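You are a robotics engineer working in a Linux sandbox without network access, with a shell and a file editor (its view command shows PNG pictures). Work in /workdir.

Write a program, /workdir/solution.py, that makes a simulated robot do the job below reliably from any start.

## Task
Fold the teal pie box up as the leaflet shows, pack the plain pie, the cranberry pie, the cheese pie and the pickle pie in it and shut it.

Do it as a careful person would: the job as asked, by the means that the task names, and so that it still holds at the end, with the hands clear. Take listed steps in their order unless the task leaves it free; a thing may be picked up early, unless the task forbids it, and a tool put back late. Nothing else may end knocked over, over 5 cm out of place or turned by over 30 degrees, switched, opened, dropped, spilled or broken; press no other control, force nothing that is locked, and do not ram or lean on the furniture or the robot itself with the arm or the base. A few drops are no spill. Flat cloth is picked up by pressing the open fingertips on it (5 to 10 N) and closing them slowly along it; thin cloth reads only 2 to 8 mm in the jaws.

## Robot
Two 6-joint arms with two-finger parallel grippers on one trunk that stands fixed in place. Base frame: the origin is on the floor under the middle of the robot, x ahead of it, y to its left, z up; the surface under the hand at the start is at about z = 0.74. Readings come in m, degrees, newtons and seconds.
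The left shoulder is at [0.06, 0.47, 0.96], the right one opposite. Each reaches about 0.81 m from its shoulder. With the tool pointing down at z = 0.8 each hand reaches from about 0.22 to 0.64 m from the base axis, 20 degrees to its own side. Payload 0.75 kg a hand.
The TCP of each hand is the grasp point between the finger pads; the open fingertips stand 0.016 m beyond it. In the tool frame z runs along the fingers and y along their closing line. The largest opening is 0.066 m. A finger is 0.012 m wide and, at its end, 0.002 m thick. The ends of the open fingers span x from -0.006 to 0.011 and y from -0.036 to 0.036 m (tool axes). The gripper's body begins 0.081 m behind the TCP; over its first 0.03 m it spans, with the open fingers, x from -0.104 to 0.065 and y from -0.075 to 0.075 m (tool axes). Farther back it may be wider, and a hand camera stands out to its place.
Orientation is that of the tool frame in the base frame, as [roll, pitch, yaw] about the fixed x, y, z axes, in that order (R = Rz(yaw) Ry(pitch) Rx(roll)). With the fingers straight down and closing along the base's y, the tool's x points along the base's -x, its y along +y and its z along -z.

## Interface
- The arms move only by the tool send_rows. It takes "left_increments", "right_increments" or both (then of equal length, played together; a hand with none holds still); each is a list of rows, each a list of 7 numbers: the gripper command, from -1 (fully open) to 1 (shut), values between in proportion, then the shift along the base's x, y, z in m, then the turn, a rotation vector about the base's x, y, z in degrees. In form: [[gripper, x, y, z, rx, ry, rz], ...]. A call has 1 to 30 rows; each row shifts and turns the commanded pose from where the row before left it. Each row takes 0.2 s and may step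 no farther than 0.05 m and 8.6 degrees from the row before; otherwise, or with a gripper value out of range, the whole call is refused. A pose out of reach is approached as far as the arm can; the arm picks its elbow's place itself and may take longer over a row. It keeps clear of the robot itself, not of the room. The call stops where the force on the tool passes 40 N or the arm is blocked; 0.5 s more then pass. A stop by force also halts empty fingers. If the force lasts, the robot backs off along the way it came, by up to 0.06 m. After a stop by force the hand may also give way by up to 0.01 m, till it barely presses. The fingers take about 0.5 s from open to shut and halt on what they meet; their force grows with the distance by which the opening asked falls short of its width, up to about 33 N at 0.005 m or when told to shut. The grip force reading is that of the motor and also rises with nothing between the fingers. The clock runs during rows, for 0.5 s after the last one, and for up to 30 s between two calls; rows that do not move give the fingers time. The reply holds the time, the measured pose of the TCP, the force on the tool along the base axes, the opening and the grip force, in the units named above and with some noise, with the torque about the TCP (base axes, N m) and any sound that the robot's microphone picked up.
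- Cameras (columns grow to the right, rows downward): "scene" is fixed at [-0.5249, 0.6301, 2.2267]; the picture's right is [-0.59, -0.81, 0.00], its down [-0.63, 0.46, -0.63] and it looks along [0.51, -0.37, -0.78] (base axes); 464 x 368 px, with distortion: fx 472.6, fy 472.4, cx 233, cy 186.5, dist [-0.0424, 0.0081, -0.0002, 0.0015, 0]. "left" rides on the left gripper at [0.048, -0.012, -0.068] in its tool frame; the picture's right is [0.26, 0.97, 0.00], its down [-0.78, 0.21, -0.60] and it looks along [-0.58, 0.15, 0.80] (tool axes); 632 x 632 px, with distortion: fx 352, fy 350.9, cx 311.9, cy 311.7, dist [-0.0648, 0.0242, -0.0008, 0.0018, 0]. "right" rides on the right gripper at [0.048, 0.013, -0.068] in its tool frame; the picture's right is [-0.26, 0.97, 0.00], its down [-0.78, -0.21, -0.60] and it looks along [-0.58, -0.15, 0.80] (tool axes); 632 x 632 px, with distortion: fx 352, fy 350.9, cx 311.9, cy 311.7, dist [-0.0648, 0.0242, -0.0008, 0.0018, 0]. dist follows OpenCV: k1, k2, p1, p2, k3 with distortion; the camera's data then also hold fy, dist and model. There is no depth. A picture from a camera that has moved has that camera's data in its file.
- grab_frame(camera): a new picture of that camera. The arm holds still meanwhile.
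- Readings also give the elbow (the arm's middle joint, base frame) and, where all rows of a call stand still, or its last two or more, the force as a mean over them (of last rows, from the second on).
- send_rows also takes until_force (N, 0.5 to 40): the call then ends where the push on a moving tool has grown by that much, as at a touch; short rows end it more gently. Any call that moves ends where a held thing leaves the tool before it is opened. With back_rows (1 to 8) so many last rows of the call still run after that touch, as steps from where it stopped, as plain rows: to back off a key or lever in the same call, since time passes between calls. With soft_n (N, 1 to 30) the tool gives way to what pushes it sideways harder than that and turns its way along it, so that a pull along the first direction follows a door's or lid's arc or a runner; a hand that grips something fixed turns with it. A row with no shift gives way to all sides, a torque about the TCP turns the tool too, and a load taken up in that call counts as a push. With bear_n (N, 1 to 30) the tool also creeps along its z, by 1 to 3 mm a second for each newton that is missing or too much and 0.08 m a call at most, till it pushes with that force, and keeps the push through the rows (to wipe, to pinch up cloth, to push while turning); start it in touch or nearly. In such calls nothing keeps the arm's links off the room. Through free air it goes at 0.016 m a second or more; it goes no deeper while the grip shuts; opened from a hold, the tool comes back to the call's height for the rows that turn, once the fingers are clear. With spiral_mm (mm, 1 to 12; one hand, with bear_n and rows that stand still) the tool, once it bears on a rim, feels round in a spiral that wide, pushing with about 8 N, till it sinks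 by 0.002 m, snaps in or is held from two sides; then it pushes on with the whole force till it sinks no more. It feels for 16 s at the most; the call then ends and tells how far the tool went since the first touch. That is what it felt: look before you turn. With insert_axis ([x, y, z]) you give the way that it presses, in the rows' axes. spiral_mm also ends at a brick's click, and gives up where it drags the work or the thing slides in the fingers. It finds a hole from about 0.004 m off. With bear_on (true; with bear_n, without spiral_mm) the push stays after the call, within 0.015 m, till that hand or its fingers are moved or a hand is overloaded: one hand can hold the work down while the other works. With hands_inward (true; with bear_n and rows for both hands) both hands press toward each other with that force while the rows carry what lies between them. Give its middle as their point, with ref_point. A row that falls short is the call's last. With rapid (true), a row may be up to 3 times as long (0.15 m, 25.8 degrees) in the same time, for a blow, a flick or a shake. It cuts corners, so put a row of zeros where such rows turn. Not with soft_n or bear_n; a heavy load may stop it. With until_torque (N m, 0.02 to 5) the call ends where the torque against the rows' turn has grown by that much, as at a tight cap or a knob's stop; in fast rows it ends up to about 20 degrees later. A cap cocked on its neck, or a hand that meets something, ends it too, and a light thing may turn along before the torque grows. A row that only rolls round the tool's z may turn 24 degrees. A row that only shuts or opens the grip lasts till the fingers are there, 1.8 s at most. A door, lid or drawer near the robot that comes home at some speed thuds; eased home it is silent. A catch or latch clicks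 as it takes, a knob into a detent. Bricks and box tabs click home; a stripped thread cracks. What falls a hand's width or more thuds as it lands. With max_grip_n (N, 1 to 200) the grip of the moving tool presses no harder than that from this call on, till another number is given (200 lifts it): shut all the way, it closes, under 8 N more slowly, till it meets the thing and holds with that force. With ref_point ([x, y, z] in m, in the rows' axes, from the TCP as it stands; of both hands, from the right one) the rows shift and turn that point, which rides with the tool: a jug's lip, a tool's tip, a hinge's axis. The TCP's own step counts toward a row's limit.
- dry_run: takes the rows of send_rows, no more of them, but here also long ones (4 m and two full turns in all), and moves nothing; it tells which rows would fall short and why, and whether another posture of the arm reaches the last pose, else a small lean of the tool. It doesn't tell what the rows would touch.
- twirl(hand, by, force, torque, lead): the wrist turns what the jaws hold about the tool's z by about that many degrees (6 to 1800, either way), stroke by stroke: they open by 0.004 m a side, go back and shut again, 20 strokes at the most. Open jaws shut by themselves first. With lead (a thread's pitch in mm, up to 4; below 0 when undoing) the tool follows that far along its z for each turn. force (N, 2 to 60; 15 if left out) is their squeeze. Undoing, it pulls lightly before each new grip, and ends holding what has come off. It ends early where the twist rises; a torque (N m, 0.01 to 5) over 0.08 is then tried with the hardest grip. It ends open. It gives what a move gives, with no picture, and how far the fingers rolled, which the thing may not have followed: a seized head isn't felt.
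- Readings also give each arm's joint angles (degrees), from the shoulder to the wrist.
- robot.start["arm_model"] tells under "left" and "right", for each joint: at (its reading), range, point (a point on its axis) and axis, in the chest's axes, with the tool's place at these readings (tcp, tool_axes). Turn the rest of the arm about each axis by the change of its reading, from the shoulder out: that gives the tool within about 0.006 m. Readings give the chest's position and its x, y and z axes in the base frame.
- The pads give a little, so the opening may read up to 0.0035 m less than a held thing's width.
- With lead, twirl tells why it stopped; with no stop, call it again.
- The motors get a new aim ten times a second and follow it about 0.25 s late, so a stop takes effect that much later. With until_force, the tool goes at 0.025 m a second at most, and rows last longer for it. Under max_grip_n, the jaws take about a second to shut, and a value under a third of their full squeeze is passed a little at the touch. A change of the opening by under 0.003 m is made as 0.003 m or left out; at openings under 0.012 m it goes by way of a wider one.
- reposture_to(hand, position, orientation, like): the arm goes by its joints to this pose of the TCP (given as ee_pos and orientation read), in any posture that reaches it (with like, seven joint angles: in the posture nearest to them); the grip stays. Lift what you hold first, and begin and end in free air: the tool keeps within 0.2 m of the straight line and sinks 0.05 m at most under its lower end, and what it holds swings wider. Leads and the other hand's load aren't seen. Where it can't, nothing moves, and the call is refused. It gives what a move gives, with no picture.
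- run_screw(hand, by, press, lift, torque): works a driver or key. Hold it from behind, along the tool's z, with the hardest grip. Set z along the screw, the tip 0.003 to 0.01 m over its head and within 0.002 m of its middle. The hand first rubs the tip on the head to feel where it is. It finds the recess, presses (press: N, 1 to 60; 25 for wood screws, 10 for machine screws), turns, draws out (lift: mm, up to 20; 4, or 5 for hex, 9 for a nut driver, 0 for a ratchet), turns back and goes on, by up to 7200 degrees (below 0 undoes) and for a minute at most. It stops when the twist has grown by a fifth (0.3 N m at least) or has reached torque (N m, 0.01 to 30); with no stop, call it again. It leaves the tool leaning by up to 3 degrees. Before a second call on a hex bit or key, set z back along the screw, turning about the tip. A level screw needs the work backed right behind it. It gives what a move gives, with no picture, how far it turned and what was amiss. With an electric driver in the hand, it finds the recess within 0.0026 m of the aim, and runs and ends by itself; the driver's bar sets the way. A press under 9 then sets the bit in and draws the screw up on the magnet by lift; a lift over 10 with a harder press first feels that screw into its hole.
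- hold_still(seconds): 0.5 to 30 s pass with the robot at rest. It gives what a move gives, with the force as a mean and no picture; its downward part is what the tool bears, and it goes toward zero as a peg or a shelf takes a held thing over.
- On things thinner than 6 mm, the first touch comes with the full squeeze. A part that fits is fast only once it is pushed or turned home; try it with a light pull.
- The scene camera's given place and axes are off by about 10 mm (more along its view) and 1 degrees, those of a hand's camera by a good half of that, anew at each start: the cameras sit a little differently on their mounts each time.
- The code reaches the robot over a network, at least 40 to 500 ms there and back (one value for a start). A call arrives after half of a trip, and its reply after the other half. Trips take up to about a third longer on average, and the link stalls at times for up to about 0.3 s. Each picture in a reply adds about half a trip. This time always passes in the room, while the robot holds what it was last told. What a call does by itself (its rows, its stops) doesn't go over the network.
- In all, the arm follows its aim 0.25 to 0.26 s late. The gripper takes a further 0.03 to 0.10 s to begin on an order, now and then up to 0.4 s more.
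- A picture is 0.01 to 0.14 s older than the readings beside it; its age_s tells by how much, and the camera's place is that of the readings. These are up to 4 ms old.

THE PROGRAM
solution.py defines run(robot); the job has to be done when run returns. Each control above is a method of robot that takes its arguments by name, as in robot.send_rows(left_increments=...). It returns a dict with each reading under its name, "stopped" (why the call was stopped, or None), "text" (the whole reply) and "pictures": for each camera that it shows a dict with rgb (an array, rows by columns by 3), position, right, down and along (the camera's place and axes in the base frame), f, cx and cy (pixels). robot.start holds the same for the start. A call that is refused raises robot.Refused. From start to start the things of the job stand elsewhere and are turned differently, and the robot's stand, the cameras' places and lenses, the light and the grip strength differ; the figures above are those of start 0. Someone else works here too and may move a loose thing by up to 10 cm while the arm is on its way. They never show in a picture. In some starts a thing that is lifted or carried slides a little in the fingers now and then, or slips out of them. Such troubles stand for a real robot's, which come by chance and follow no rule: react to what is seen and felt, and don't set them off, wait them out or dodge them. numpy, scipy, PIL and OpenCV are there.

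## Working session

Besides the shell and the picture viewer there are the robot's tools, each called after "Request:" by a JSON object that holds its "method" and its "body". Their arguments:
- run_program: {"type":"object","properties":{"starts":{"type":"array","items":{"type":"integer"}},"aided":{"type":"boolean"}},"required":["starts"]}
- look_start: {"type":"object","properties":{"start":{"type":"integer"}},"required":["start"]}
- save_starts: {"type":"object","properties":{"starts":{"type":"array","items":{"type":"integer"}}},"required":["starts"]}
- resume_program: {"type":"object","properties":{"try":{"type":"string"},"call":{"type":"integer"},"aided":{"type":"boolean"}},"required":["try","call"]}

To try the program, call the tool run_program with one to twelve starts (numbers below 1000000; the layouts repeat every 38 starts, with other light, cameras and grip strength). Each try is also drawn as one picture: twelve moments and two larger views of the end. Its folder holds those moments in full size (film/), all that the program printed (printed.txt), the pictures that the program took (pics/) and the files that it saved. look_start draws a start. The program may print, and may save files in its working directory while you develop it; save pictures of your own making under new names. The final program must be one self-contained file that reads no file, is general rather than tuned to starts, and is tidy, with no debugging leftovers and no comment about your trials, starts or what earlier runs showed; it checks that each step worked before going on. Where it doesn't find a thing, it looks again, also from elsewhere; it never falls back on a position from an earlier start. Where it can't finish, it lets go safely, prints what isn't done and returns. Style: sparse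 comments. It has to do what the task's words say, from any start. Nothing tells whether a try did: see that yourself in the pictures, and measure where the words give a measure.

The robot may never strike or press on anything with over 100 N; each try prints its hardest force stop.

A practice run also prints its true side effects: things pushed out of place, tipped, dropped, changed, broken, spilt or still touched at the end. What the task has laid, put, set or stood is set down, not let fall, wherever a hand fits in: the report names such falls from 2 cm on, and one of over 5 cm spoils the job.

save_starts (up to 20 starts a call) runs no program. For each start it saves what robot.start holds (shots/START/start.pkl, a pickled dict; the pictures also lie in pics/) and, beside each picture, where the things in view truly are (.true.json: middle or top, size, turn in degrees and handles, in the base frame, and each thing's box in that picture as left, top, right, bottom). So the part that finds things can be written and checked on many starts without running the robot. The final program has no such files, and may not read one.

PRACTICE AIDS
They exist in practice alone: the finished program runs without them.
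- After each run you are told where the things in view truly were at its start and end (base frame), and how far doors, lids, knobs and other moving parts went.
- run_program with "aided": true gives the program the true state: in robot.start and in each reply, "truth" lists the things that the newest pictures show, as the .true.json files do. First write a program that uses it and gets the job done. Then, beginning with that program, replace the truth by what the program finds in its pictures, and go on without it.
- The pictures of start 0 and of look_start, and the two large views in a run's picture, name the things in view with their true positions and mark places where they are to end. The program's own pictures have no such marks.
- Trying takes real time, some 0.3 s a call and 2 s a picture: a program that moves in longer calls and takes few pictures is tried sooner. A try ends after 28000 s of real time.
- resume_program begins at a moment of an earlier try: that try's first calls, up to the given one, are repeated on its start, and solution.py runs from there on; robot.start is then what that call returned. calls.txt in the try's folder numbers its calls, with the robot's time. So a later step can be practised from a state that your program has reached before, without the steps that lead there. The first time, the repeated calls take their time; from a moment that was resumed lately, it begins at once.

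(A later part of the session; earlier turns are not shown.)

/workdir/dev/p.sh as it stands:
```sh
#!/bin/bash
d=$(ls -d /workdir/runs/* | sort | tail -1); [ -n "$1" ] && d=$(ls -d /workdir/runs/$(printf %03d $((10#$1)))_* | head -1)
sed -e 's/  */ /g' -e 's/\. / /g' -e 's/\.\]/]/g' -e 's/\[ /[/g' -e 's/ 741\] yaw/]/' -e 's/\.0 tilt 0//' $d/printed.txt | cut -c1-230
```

```bash
cd /workdir && dev/p.sh 32 | cut -c1-170 | grep -v PLAN | head -12; dev/p.sh 31 | cut -c1-170 | grep -v PLAN | tail -12
```

```text
94 see r [358.7 61.6] -9.3 173/177 || [360 61 741] -10 side-=1 side+=50
96 see r [359 61.6] -9.2 144/148 || [360 61 741] -10 side-=1 side+=50
104 aim 95 Fn 4.4 lag n -1.2 [1.1 -0.7 1.5] give 5.7 || [360 61 741] -10 side-=1 side+=98
107 held lag [2.4 -0.4 -0.8] || [360 61 741] -10 side-=1 side+=100
110 held lag [3.6 -1.5 -5.9] || [360 61 741] -9 side-=1 side+=100
112 see r [356.2 62.8] -9.6 90/107 || [360 61 741] -9 side-=1 side+=59
114 later || [360 61 741] -9 side-=1 side+=59
CKPT p0 114
119 see r [358.3 61.7] -9.0 149/157 || [360 61 741] -9 side-=1 side+=59
128 aim 120 Fn 4.5 lag n 0.6 [-0.7 0.8 -0.2] give 4.9 || [359 61 741] -9 side-=1 side+=120
130 see r [355.2 62.5] -9.5 101/117 || [359 61 741] -9 side-=1 side+=65
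132 later || [359 61 741] -9 side-=1 side+=65
Traceback (most recent call last):
 File "solution.py", line 1347, in run
 c.stroke(h,stops[1:2]); drive(c,h,stops[2:-4]+stops[-5:-4],e,i==0)
 ~~~~~^^^^^^^^^^^^^^^^^^^^^^^^^^^^^^^^^^^^^
 File "solution.py", line 1339, in drive
 if np.linalg.norm(lag)>16: raise Trouble('slipped')
 ^^^^^^^^^^^^^^^^^^^^^^^^
<run_path>.Trouble: slipped
```

```bash
cd /workdir && wc -l src/*.py dev/*.py dev/exp/*.py
```

```text
   144 src/10_geometry.py
   116 src/20_carton.py
   148 src/30_vision.py
   106 src/35_find.py
    96 src/38_room.py
   228 src/40_rig.py
   132 src/50_survey.py
   230 src/60_stroke.py
   293 src/70_fold.py
    10 dev/an1.py
     9 dev/an10.py
    13 dev/an2.py
    23 dev/an3.py
    17 dev/an4.py
    21 dev/an5.py
    27 dev/an6.py
    13 dev/an7.py
    15 dev/an8.py
    13 dev/an9.py
    11 dev/build.py
    66 dev/calib_outline.py
    41 dev/devlog.py
    10 dev/fing.py
    40 dev/fing2.py
    31 dev/geom.py
    21 dev/gr.py
     7 dev/leaf.py
    13 dev/leaflet.py
    49 dev/lib.py
     9 dev/mont.py
     9 dev/off.py
    15 dev/overview.py
    20 dev/rect0.py
     9 dev/t_find.py
    30 dev/exp/calib.py
     6 dev/exp/e1.py
    15 dev/exp/e2.py
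    19 dev/exp/e3.py
    13 dev/exp/e4.py
    22 dev/exp/e5.py
    19 dev/exp/fric.py
    27 dev/exp/util.py
  2156 total
```

```bash
cd /workdir && cat src/10_geometry.py src/20_carton.py
```

```text
"""Folds the teal pie box, packs the four pies and shuts the lid.

Lengths are in mm and angles in degrees unless a name says otherwise. Poses are 4x4 matrices.
The box frame has its origin on the table under the middle of the floor panel and y towards the lid.
"""
from collections import namedtuple

import cv2
import numpy as np
from scipy.ndimage import map_coordinates
from scipy.spatial.transform import Rotation

TABLE = 740.0
HANDS = ("left", "right")
X, Y, Z = np.eye(3)


class Trouble(Exception):
    """A step did not work and could not be mended."""


def vec(*a):
    return np.array(a, float)


def unit(v):
    v = np.asarray(v, float)
    return v / (np.linalg.norm(v, axis=-1, keepdims=True) + 1e-12)


def sin(a):
    return np.sin(np.radians(a))


def cos(a):
    return np.cos(np.radians(a))


def atan(y, x):
    return np.degrees(np.arctan2(y, x))


def wrap(a):
    return (a + 180.0) % 360.0 - 180.0


def rot(v):
    return cv2.Rodrigues(np.radians(np.asarray(v, float)))[0]


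def rotvec(R):
    return Rotation.from_matrix(R[:3, :3]).as_rotvec(degrees=True)


def pose(p=(0, 0, 0), R=np.eye(3)):
    T = np.eye(4)
    T[:3, :3], T[:3, 3] = R, p
    return T


def inv(T):
    return pose(-T[:3, :3].T @ T[:3, 3], T[:3, :3].T)


def apply(T, p):
    return np.asarray(p, float) @ T[:3, :3].T + T[:3, 3]


def about(point, v):
    R = rot(v)
    return pose(point - R @ point, R)


def nudge(d):
    return pose(d[:3], rot(d[3:]))


def blend(A, B, t):
    return pose(A[:3, 3] * (1 - t) + B[:3, 3] * t, rot(rotvec(B[:3, :3] @ A[:3, :3].T) * t) @ A[:3, :3])


def aim(along, x_hint):
    """The tool orientation whose fingers point along a direction, with its x as near as can be to x_hint."""
    z = unit(along)
    y = unit(np.cross(z, x_hint))
    return np.stack([np.cross(y, z), y, z], 1)


def slant(heading, tilt):
    return vec(sin(tilt) * cos(heading), sin(tilt) * sin(heading), -cos(tilt))


# ---------------------------------------------------------------- arm kinematics

SHOULDER = {"left": vec(60, 470, 960), "right": vec(60, -470, 960)}
JOINT_SIGN = {"left": vec(-1, 1, 1, -1, 1, -1), "right": np.ones(6)}
JOINT_LOW, JOINT_HIGH = vec(-175, -104, 2, -175, -105, -175), vec(175, 70, 178, 175, 126, 175)
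JOINT_AXES = (Z, Y, Y, Z, Y, Z)
LINKS = (vec(0, 0, 0), vec(0, 0, 0), vec(59.55, 0, 300), vec(0, 0, 200), vec(0, 0, 100), vec(0, 0, 104.7))
FLANGE_TO_TCP = 95.0
UPPER_ARM, FOREARM, WRIST_TO_TCP = float(np.hypot(59.55, 300)), 300.0, 199.7


def chain(hand, q):
    """The frames of the six joints and of the TCP."""
    T, frames = pose(SHOULDER[hand]), []
    for link, axis, angle in zip(LINKS, JOINT_AXES, q):
        T = T @ pose(link, rot(axis * angle))
        frames.append(T)
    return frames + [T @ pose(Z * FLANGE_TO_TCP)]


def forward(hand, q):
    return chain(hand, q)[-1]


def jacobian(hand, q):
    """TCP shift (mm) and turn (rad) for each joint's turn (rad)."""
    frames = chain(hand, q)
    axes = np.array([T[:3, :3] @ a for T, a in zip(frames, JOINT_AXES)])
    arms = frames[-1][:3, 3] - np.array([T[:3, 3] for T in frames[:6]])
    return np.vstack([np.cross(axes, arms).T, axes.T])


def inverse(hand, T, near=None):
    """Joint angles for a TCP pose, limits not applied; with near, the wrist posture closest to it."""
    w = T[:3, 3] - WRIST_TO_TCP * T[:3, 2] - SHOULDER[hand]
    d = min(np.linalg.norm(w), UPPER_ARM + FOREARM - 1e-6)
    bend = np.degrees(np.arccos(np.clip((d * d - UPPER_ARM ** 2 - FOREARM ** 2) / (2 * UPPER_ARM * FOREARM), -1, 1)))
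    offset = atan(59.55, 300)
    q1 = atan(w[1], w[0])
    q2 = atan(np.hypot(w[0], w[1]), w[2]) - atan(FOREARM * sin(bend), UPPER_ARM + FOREARM * cos(bend)) - offset
    q3 = bend + offset
    W = (rot(Z * q1) @ rot(Y * (q2 + q3))).T @ T[:3, :3]
    q = vec(q1, q2, q3, atan(W[1, 2], W[0, 2]), atan(np.hypot(W[0, 2], W[1, 2]), W[2, 2]), atan(W[2, 1], -W[2, 0]))
    if near is None:
        return q
    options = [near + wrap(o - near) for o in (q, q * [1, 1, 1, 1, -1, 1] + [0, 0, 0, 180, 0, 180])]
    return min(options, key=lambda o: np.abs(o - near).sum())


def joint_margin(q):
    """Degrees left before a joint limit or the stretched elbow."""
    return min((q - JOINT_LOW).min(), (JOINT_HIGH - q).min(), q[2] - 24.0)
# ---------------------------------------------------------------- the carton

CARD = 2.7


def _mirrored(half):
    return half + [(-x, y) for x, y in reversed(half)]


# name: parent, a point on the crease, the axis that folds it up, outline in the flat blank
PANELS = {
    "floor": (None, (0, 0), Z, _mirrored([(86.5, -91.5), (86.5, 91.5)])),
    "front": ("floor", (0, -91.6), -X, _mirrored([(88.3, -136.7), (88.3, -100), (86.5, -91.5)])),
    "ridge": ("front", (0, -136.7), -X, _mirrored([(84.1, -143.5), (84.4, -136.7)])),
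    "inner": ("ridge", (0, -143.5), -X, _mirrored([(81.6, -185.3), (84.1, -143.5)])),
    "back": ("floor", (0, 91.5), X, _mirrored([(86.5, 91.5), (86.5, 136.4)])),
    "lid": ("back", (0, 136.4), X, _mirrored([(82.1, 136.4), (82.1, 309.6)])),
    "flap": ("lid", (0, 309.6), X, _mirrored([(77, 309.6), (65, 346.2)])),
}
SIGN = {1: "+", -1: "-"}
for _s, _n in SIGN.items():
    for _name, _parent, _pivot, _axis, _outline in (
        ("side", "floor", (86.5, 0), -_s * Y, [(86.5, -88.3), (131.85, -88.3), (131.85, 88.3), (86.5, 88.3)]),
        ("fear", "side" + _n, (110, -88.3), -X, [(90.5, -145.6), (120, -145.6), (130.1, -126), (130.1, -88.3), (90.5, -88.3)]),
        ("bear", "side" + _n, (110, 88.3), X, [(90.2, 88.3), (129.8, 88.3), (129.8, 121.5), (120, 141.8), (90.2, 141.8)]),
        ("wing", "lid", (82.1, 223), -_s * Y,
         [(82.1, 143.5), (89, 145.3), (96, 149.6), (105, 159), (118.7, 183), (118.7, 290), (82.1, 303)]),
        ("tab", "inner", (48, -185.3), Z, [(31.5, -188.3), (64, -188.3), (65.5, -185.3), (30, -185.3)]),
    ):
        PANELS[_name + _n] = (_parent, (_s * _pivot[0], _pivot[1]), _axis, [(_s * x, y) for x, y in _outline][::_s])
NAMES = list(PANELS)
CREASES = [n for n in NAMES if n != "floor" and not n.startswith("tab")]
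OUTLINES = [np.array(PANELS[n][3], float) for n in NAMES]


def _moves(crease, name):
    return name is not None and (name == crease or _moves(crease, PANELS[name][0]))


MOVED_BY = np.array([[_moves(c, n) for c in CREASES] for n in NAMES])


def _edge_samples(step=3.5):
    points, normals, owner = [], [], []
    for i, outline in enumerate(OUTLINES):
        for a, b in zip(outline, np.roll(outline, -1, 0)):
            length = np.linalg.norm(b - a)
            for t in np.linspace(2, length - 2, max(int(length / step), 1)) if length > 6 else ():
                points.append([*(a + (b - a) * t / length), 0])
                normals.append(vec(b[1] - a[1], a[0] - b[0], 0) / length)
                owner.append(i)
    return np.array(points), np.array(normals), np.array(owner)


EDGE_POINTS, EDGE_NORMALS, EDGE_OWNER = _edge_samples()
EDGE_LINES = [np.c_[n := unit((np.roll(o, -1, 0) - o)[:, ::-1] * [1, -1]), -(n * o).sum(1)] for o in OUTLINES]
EDGE_CUT = ~np.any([((EDGE_POINTS + EDGE_NORMALS)[:, :2] @ k[:, :2].T + k[:, 2] < 0).all(1) for k in EDGE_LINES], 0)


class Carton:
    """Where the box lies and how far each crease is folded."""

    def __init__(self, x, y, yaw, angles=None):
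        self.T = pose((x, y, TABLE), rot(Z * yaw))
        self.angles = dict.fromkeys(CREASES, 0.0) | (angles or {})
        self.shape = None

    def bent(self, angles=None):
        twin = Carton(0, 0, 0, self.angles | (angles or {}))
        twin.T = self.T.copy()
        return twin

    def moved(self, T):
        twin = self.bent()
        twin.T = T
        return twin

    @property
    def yaw(self):
        return atan(self.T[1, 0], self.T[0, 0])

    def at(self, *p):
        return apply(self.T, vec(*p))

    def way(self, *v):
        return self.T[:3, :3] @ vec(*v)

    def frames(self):
        """For each panel, the map from the flat blank's mid-plane to the room."""
        if self.shape is None:
            self.shape = {}
            for name, (parent, pivot, axis, _) in PANELS.items():
                self.shape[name] = pose(Z * CARD / 2) if parent is None else \
                    self.shape[parent] @ about(vec(*pivot, 0), axis * self.angles.get(name, 0.0))
        return {name: self.T @ T for name, T in self.shape.items()}

    def lying(self):
        """The panels that lie on the table."""
        return [name for (name, T), outline in zip(self.frames().items(), OUTLINES)
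                if (outline @ T[2, :2] + T[2, 3]).max() < TABLE + 9]

    def point(self, name, x, y, z=0.0):
        return apply(self.frames()[name], vec(x, y, z))


def first_hit(frames, origin, rays, grow=0.0):
    """How far along each ray the nearest panel lies (inf for none), and which one it is."""
    best, which = np.full(len(rays), np.inf), np.full(len(rays), -1)
    for i, (T, lines) in enumerate(zip(frames, EDGE_LINES)):
        o, d = (origin - T[:3, 3]) @ T[:3, :3], rays @ T[:3, :3]
        for face in (CARD / 2, -CARD / 2):
            t = (face - o[2]) / np.where(np.abs(d[:, 2]) < 1e-9, 1e-9, d[:, 2])
            inside = ((o[:2] + d[:, :2] * t[:, None]) @ lines[:, :2].T + lines[:, 2] < grow).all(1)
            hit = inside & (t > 0) & (t < best)
            best[hit], which[hit] = t[hit], i
    return best, which
```

```bash
cd /workdir && cat src/70_fold.py
```

```text
# ---------------------------------------------------------------- folding

HOOK_OPENING = 44.0
CREASE_LENGTH = {name: 40.0 if "ear" in name else 160.0 if name[:4] in ("wing", "flap") else 176.0 for name in CREASES}

# A free edge by which a crease is folded: its panel, the way to the crease, places along it with the spots for the
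# holding hand, and how far the creases in between give under the load.
Edge = namedtuple("Edge", "crease panel inward places flex")


def rest_after(peak):
    return max(0.6 * (peak - 15), 0)


def side_edge(s):
    return Edge("side" + SIGN[s], "side" + SIGN[s], -s * X, [
        (vec(s * 131.85, y), [(abs(dx - 25) / 60 + (abs(v - y) / 60) ** 2, vec(-s * dx, v))
                              for dx in (10, 40) for v in range(-75, 76, 25) if abs(v - y) <= 80]) for y in (-60, 0, 60)], {})


def ear_edge(s, ear):
    end = -1 if ear == "fear" else 1
    return Edge("side" + SIGN[s], ear + SIGN[s], -s * X, [
        (vec(s * 130, end * 112), [(abs(dx - 25) / 60 + (110 - y) / 40, vec(-s * dx, end * y))
                                   for dx in (0, 25, 45) for y in (110, 90, 70)])], {ear + SIGN[s]: 28})


def floor_spots(*ys):
    return [(abs(x) / 80 + k / 10, vec(x, y)) for k, y in enumerate(ys) for x in (-25, 0, 25)]


def front_edge(flex):
    return Edge("front", "inner", Y, [(vec(0, -185.3), floor_spots(30, 0, 55))], {"ridge": flex, "inner": flex})


def flap_edge(flex):
    return Edge("back", "flap", -Y, [(vec(x, 346.2), floor_spots(0, 30, -30)) for x in (-25, 25)], {"lid": flex, "flap": flex / 4})


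def loaded(box, edge, angle, load=1.0):
    """The carton with an edge's crease at an angle and the creases in between bent by a share of the full load."""
    return box.bent({edge.crease: angle} | {c: box.angles[c] + k * min(load, 1) for c, k in edge.flex.items()})


def pad_cost(box, inward, finger, lean_wanted):
    """How well each tool orientation turns a finger's pad to an edge, leaning back from it like a spatula."""
    pad = -finger * ORIENTATIONS[:, :, 1]
    lean = np.degrees(np.arcsin(pad[:, 2]))
    askew = np.degrees(np.arccos(np.clip(unit(pad[:, :2]) @ box.way(*inward)[:2], -1, 1)))
    roll = np.degrees(np.arcsin(np.abs(ORIENTATIONS[:, 2, 0])))
    cost = ((lean - lean_wanted) / 16) ** 2 + (askew / 22) ** 2 + (roll / 45) ** 2
    return np.where((lean > 7) & (lean < lean_wanted + 14) & (askew < 26), cost, np.inf)


def crease_force(box, crease, p, bend=60.0):
    """The force at p that holds a crease bent so far beyond its rest."""
    F = box.frames()[crease]
    way = np.cross(F[:3, :3] @ PANELS[crease][2], p - apply(F, vec(*PANELS[crease][1], 0)))
    return way / (way @ way) * CREASE_LENGTH[crease] * np.clip(bend / 36, 0, 1.15)


def nip_stops(box, edge, place, R, finger, top, preload):
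    """A fingertip presses on the cut edge of a flat panel and takes it up by friction."""
    inward, start = box.way(*edge.inward), box.angles[edge.crease]
    p = box.point(edge.panel, *place, -CARD / 2)

    def stop(p, push=NO_FORCE, shape=box, way=Z):
        return Stop(standing(R, HOOK_OPENING, finger, p), HOOK_OPENING, push, shape, way)

    down = -Z * (p[2] < TABLE + 2.5)
    stops = [stop(p - inward * 11 + Z * 32), stop(p - inward * 7), stop(p - inward * 7, 3 * down), stop(p, inward + 2 * down),
             stop(p, inward * preload + 2 * down)]
    for angle in np.linspace(start, top, 6)[1:]:
        shape = loaded(box, edge, angle, (angle - start) / 20)
        p = shape.point(edge.panel, *place, -CARD / 2)
        lift = crease_force(shape, edge.crease, p, 2.4 * (angle - start))
        chord = unit(np.cross(box.way(*PANELS[edge.crease][2]), lift))
        stops.append(stop(p, chord * preload + lift, shape, unit(lift)))
    after = box.bent({c: max(rest_after(shape.angles[c]), box.angles[c]) for c in CREASES})
    return stops + [stop(p, NO_FORCE, shape), stop(p - inward * 20 + Z * 12, NO_FORCE, after)]


def hooked(box, edge, place, R, finger, gap=0.0, depth=13.0):
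    """The tool's pose with a finger reaching round a panel's free edge to its outer face."""
    F = box.frames()[edge.panel][:3, :3]
    pad = -finger * R[:, 1]
    share = pad @ F[:, 2] if pad @ F @ edge.inward > 0 else 1.0
    for d in np.arange(depth, -1, -0.7):
        T = touching(box, edge.panel, *(place + edge.inward[:2] * d * share), R, HOOK_OPENING, finger)
        if apply(T, finger_points(HOOK_OPENING))[:, 2].min() > TABLE - 0.3:
            break
    return shifted(T, -box.way(*edge.inward) * gap)


def hook_stops(box, edge, place, R, finger, peak, depth=13.0):
    """A finger gets behind a panel that stands ajar and folds it to the peak angle. The last four stops let it go."""
    start, pad = box.angles[edge.crease], -finger * R[:, 1]
    up = unit(np.cross(pad, box.way(*PANELS[edge.crease][2])))
    up *= np.sign(up[2])
    first, gap = hooked(box, edge, place, R, finger, 7, depth), box.point(edge.panel, *place)[2] - TABLE - 2.5
    down = -3 * Z * (gap < depth)
    stops = [Stop(shifted(first, up * (depth + 20)), HOOK_OPENING, NO_FORCE, box), Stop(first, HOOK_OPENING, down, box)]
    for angle in np.r_[start, start + 5, np.linspace(start + 12, peak, int((peak - start) / 14) + 1)]:
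        shape = loaded(box, edge, angle, (angle - start) / 12)
        F = shape.frames()[edge.panel][:3, :3]
        along = F @ edge.inward
        T = hooked(shape, edge, place, R, finger, depth=np.interp(-pad @ along, [-0.55, 0], [min(gap, depth), depth]))
        force = crease_force(shape, edge.crease, apply(T, fingertip(HOOK_OPENING, finger)), (angle - start + 3) * (1 + (start < 25)))
        slope = np.clip(1.2 * (pad @ along) / (pad @ unit(force)), 0, 2.0)
        push = force + along * (np.linalg.norm(force) + 0.5) * slope + down * (angle == start)
        stops.append(Stop(T, HOOK_OPENING, push, shape, unit(force)))
    rest = rest_after(peak)
    for angle, load in (((2 * peak + rest) / 3, 0.5), ((peak + 2 * rest) / 3, 0.2), (rest, 0)):
        shape = loaded(box, edge, angle, load)
        T = hooked(shape, edge, place, R, finger, 6 * (angle == rest), depth)
        stops.append(Stop(T, HOOK_OPENING, load * crease_force(shape, edge.crease, apply(T, fingertip(HOOK_OPENING, finger))), shape))
    return stops + [Stop(shifted(stops[-1].T, up * (depth + 25)), HOOK_OPENING, NO_FORCE, shape)]


def pinch_stops(box, edge, place, lean, flip, least, peak, depth=24.0):
    """Both fingers take a panel by its faces and turn it about its crease, which they keep on the table."""
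    along = rot(Z * lean) @ edge.inward
    grasp = pose(vec(*place, 0) + edge.inward * depth, np.stack([np.cross(flip * Z, along), flip * Z, along], 1)) @ pose(-fingertip(0))

    def stop(angle, opening, push=NO_FORCE, back=0.0):
        shape, F = box.bent({edge.crease: angle}), box.bent({edge.crease: max(angle, least)}).frames()[edge.panel]
        slip = apply((shape.frames()[edge.panel] - F) @ grasp, fingertip(0))
        return Stop(shifted(F @ grasp, slip - back * F[:3, :3] @ edge.inward), opening, push, shape)

    start, rest = box.angles[edge.crease], rest_after(peak) + 4
    return [stop(start, 30, back=depth + 18), stop(start, 30), stop(start, 0)] + \
        [stop(a, 0, -Z * 4) for a in np.linspace(max(start, least), peak, 7)] + \
        [stop(a, 0, -Z * 3) for a in np.linspace(peak, rest, 4)[1:]] + [stop(rest, 26), stop(rest, 26, back=depth + 18)]


def ear_spot(ear, reach=32.0, height=22.0):
    return (1 if ear[-1] == "+" else -1) * (86.5 + height), (1 if ear[0] == "b" else -1) * (88.3 + reach)


def ear_stops(box, ear, R, peak):
    """The shut fingers sweep an ear round its upright crease."""
    start, rest = box.angles[ear], rest_after(peak)
    up = box.frames()[ear][:3, 0] * np.sign(ear_spot(ear)[0])

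    def stop(angle, load, gap=0.0, lift=0.0):
        shape = box.bent({ear: angle})
        push = load * crease_force(shape, ear, shape.point(ear, *ear_spot(ear)))
        return Stop(shifted(touching(shape, ear, *ear_spot(ear), R, 0, 0, gap), up * lift), 0, push, shape)

    return [stop(start, 0, 9, 42), stop(start, 0, 9)] + [stop(a, a > start) for a in np.linspace(start, peak, 9)] + \
        [stop((2 * peak + rest) / 3, 0.5), stop((peak + 2 * rest) / 3, 0), stop(rest, 0, 5), stop(rest, 0, 5, 42)]


def roll_stops(box, u, roll, finger, lean):
    """One finger rolls the inner wall over the front wall; the other backs the front wall up, and the two squeeze."""
    start, rolled = box.angles["front"], box.angles["ridge"] + box.angles["inner"]

    def stop(front, total, load=1.0, gap=0.0, lift=0.0):
        ridge = np.interp(total, [0, rolled, max(rolled + 40, 115), 180], [0, box.angles["ridge"], 70, 90])
        shape = box.bent({"front": front, "ridge": ridge, "inner": total - ridge})
        tilt = np.interp(total, [100, 165], [lean, 0])
        R = box.T[:3, :3] @ rot(X * tilt) @ rot(Y * roll) @ aim(-Z, -finger * X)
        reach = np.interp(total, [40, 90, 180], [27, 32, 32])
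        T = touching(shape, "inner", u, -143.5 - reach, R, 0, finger, gap)
        room = inv(shape.frames()["front"])
        tip = apply(room @ T, fingertip(0))[2]
        opening = np.clip((tip + CARD / 2 + 1) / cos(tilt), 42 * (total < 90), 60)
        T = shifted(T, Z * lift) @ pose(-Y * finger * opening / 2)
        force = load * crease_force(shape, "front" if front < 90 else "inner", apply(T, fingertip(opening, finger)))
        if total > 100:
            force = force * [0, 0, 1]
        return Stop(T, opening, force, shape, shape.frames()["inner"][:3, 2])

    stops = [stop(start, rolled, 0, 8, 42), stop(start, rolled, 0, 8)] + \
        [stop(a, rolled + 13 * (a - start) / (90 - start), (a - start) / (90 - start)) for a in np.linspace(start, 89.9, 4)] + \
        [stop(90, total) for total in np.linspace(rolled + 28, 180, 13)]
    return stops + [stops[-1]._replace(T=stops[-1].T @ pose(-Z * k), opening=24, push=NO_FORCE) for k in (0, 50)]


class Folder(Planner):
    def plan_edge(self, edges, stops, angles, lean, **how):
        """The best plan, over edges, places, hands and fingers, for a stroke on a free edge."""
        groups, turn = [], self.box.T[:3, :3].T
        for edge in edges:
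            for place, spots in edge.places:
                points = [loaded(self.box, edge, a, a != angles[0]).point(edge.panel, *place) for a in angles]
                for hand in HANDS:
                    options = [(cost, finger, lambda box, R=turn @ R, finger=finger, place=place, edge=edge:
                                stops(box, edge, place, box.T[:3, :3] @ R, finger, **how))
                               for finger in (1, -1) for cost, R in self.reachable(
                                   hand, points, pad_cost(self.box, edge.inward, finger, lean), HOOK_OPENING, finger)]
                    groups.append((hand, options, [edge.panel, edge.crease], spots))
        return self.best_of(groups)

    def plan_nip(self, edges, top, preload):
        return self.plan_edge(edges, nip_stops, (0, top), 14, top=top, preload=preload)

    def plan_hook(self, edge, peak, depth=13.0):
        start = self.box.angles[edge.crease]
        return self.plan_edge([edge], hook_stops, (start, (start + peak) / 2, peak), 25, peak=peak, depth=depth)

    def plan_pinch(self, edge, peak):
        options = [((lean / 60) ** 2 + abs(place[1]) / 150 + max(least - self.box.angles[edge.crease], 0) / 30, 0,
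                    lambda box, how=(place, lean, flip, least): pinch_stops(box, edge, *how, peak))
                   for place, _ in edge.places for lean in range(-45, 46, 15) for flip in (1, -1) for least in (0, 60, 72)]
        return self.best_of([(hand, options, [edge.panel], None, 30) for hand in HANDS])

    def plan_ear(self, ear, peak):
        turn, end = self.box.T[:3, :3].T, np.sign(ear_spot(ear)[1])
        points = [self.box.bent({ear: a}).point(ear, *ear_spot(ear)) for a in (0, 70, peak)]
        tilt = np.degrees(np.arccos(np.abs(ORIENTATIONS[:, :, 2] @ self.box.frames()[ear][:3, 0])))
        cost = np.where(tilt < 42, (tilt / 30) ** 2, np.inf)
        spots = floor_spots(-end * 20, -end * 50) + (floor_spots(90) if end < 0 else [])
        return self.best_of([(hand, [(k, 0, lambda box, R=turn @ R: ear_stops(box, ear, box.T[:3, :3] @ R, peak))
                                     for k, R in self.reachable(hand, points, cost)], [ear], spots) for hand in HANDS])

    def plan_roll(self):
        options = [((roll / 30) ** 2 + abs(u) / 30 + abs(lean - 22) / 20, finger, lambda box, how=(u, roll, finger, lean): roll_stops(box, *how))
                   for u in (0, -20, 20) for roll in range(-40, 41, 10) for finger in (1, -1) for lean in (22, 12)]
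        return self.best_of([(hand, options, ["front", "ridge", "inner"], floor_spots(50, 25, 75)) for hand in HANDS])

    def begin(self, plan):
        """Gets ready for a stroke, looks where the carton is and returns the stops."""
        self.take_up(plan)
        self.observe(plan.hand)
        return plan.stops(self.box)

    def bail_out(self, hand):
        arm = self[hand]
        self.stroke(hand, [Stop(shifted(arm.T, Z * k), arm.grip, NO_FORCE, None) for k in (10, 40)])

    def nip(self, plan):
        stops = self.begin(plan)
        for part in (stops[1:3], stops[3:4], stops[4:5]):
            self.stroke(plan.hand, part, step=3.5)
        if self.drive(plan.hand, stops[5:-2], step=3):
            self.stroke(plan.hand, stops[-2:])
            self.box = stops[-1].box
        else:
            self.bail_out(plan.hand)
        self.observe(plan.hand)

    def hook(self, plan, seconds):
        stops = self.begin(plan)
        self.stroke(plan.hand, stops[1:2])
        if self.drive(plan.hand, stops[2:-4] + stops[-5:-4]):
            self.pause(seconds)
            self.stroke(plan.hand, stops[-4:], step=7)
            self.box = stops[-1].box
        else:
            self.bail_out(plan.hand)
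        self.observe(plan.hand)

    def pinch(self, plan, seconds):
        stops = self.begin(plan)
        self.stroke(plan.hand, stops[:2])
        self.grip(plan.hand, 0, 3)
        self.stroke(plan.hand, stops[3:-5])
        self.trace(plan.hand)
        self.pause(seconds)
        self.stroke(plan.hand, stops[-5:-2], step=7, turn=5)
        self.grip(plan.hand, 26, 3)
        self.stroke(plan.hand, stops[-1:])
        self.box = stops[-1].box
        self.observe(plan.hand)

    def sweep(self, plan, seconds):
        stops = self.begin(plan)
        self.stroke(plan.hand, stops[:-4])
        self.trace(plan.hand)
        self.pause(seconds)
        self.stroke(plan.hand, stops[-4:], step=7)
        self.box = stops[-1].box
        self.observe(plan.hand)

    def roll(self, plan):
        stops = self.begin(plan)
        self.stroke(plan.hand, stops[:2])
        for stop in stops[2:-2]:
            self.stroke(plan.hand, [stop], step=3)
            if stop.box.angles["front"] == 90: self.trace(plan.hand, f"T {stop.box.angles['ridge']+stop.box.angles['inner']:.0f} open {self[plan.hand].opening:.0f}/{stop.opening:.0f}")
            if self[plan.hand].lag[2] < -7:
                self.stroke(plan.hand, [Stop(shifted(self[plan.hand].T, self.box.way(0, -y, z)), 42, NO_FORCE, None) for y, z in ((0, 0), (10, 25), (30, 55))])
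                self.observe(plan.hand)
                return False
        self.grip(plan.hand, 0, 4)
        self.trace(plan.hand, f"open {self[plan.hand].opening:.0f}")
        self.stroke(plan.hand, stops[-2:-1])
        self.grip(plan.hand, 24, 2)
        self.stroke(plan.hand, stops[-1:])
        self.box = stops[-1].box
        self.observe(plan.hand)
        return True
```

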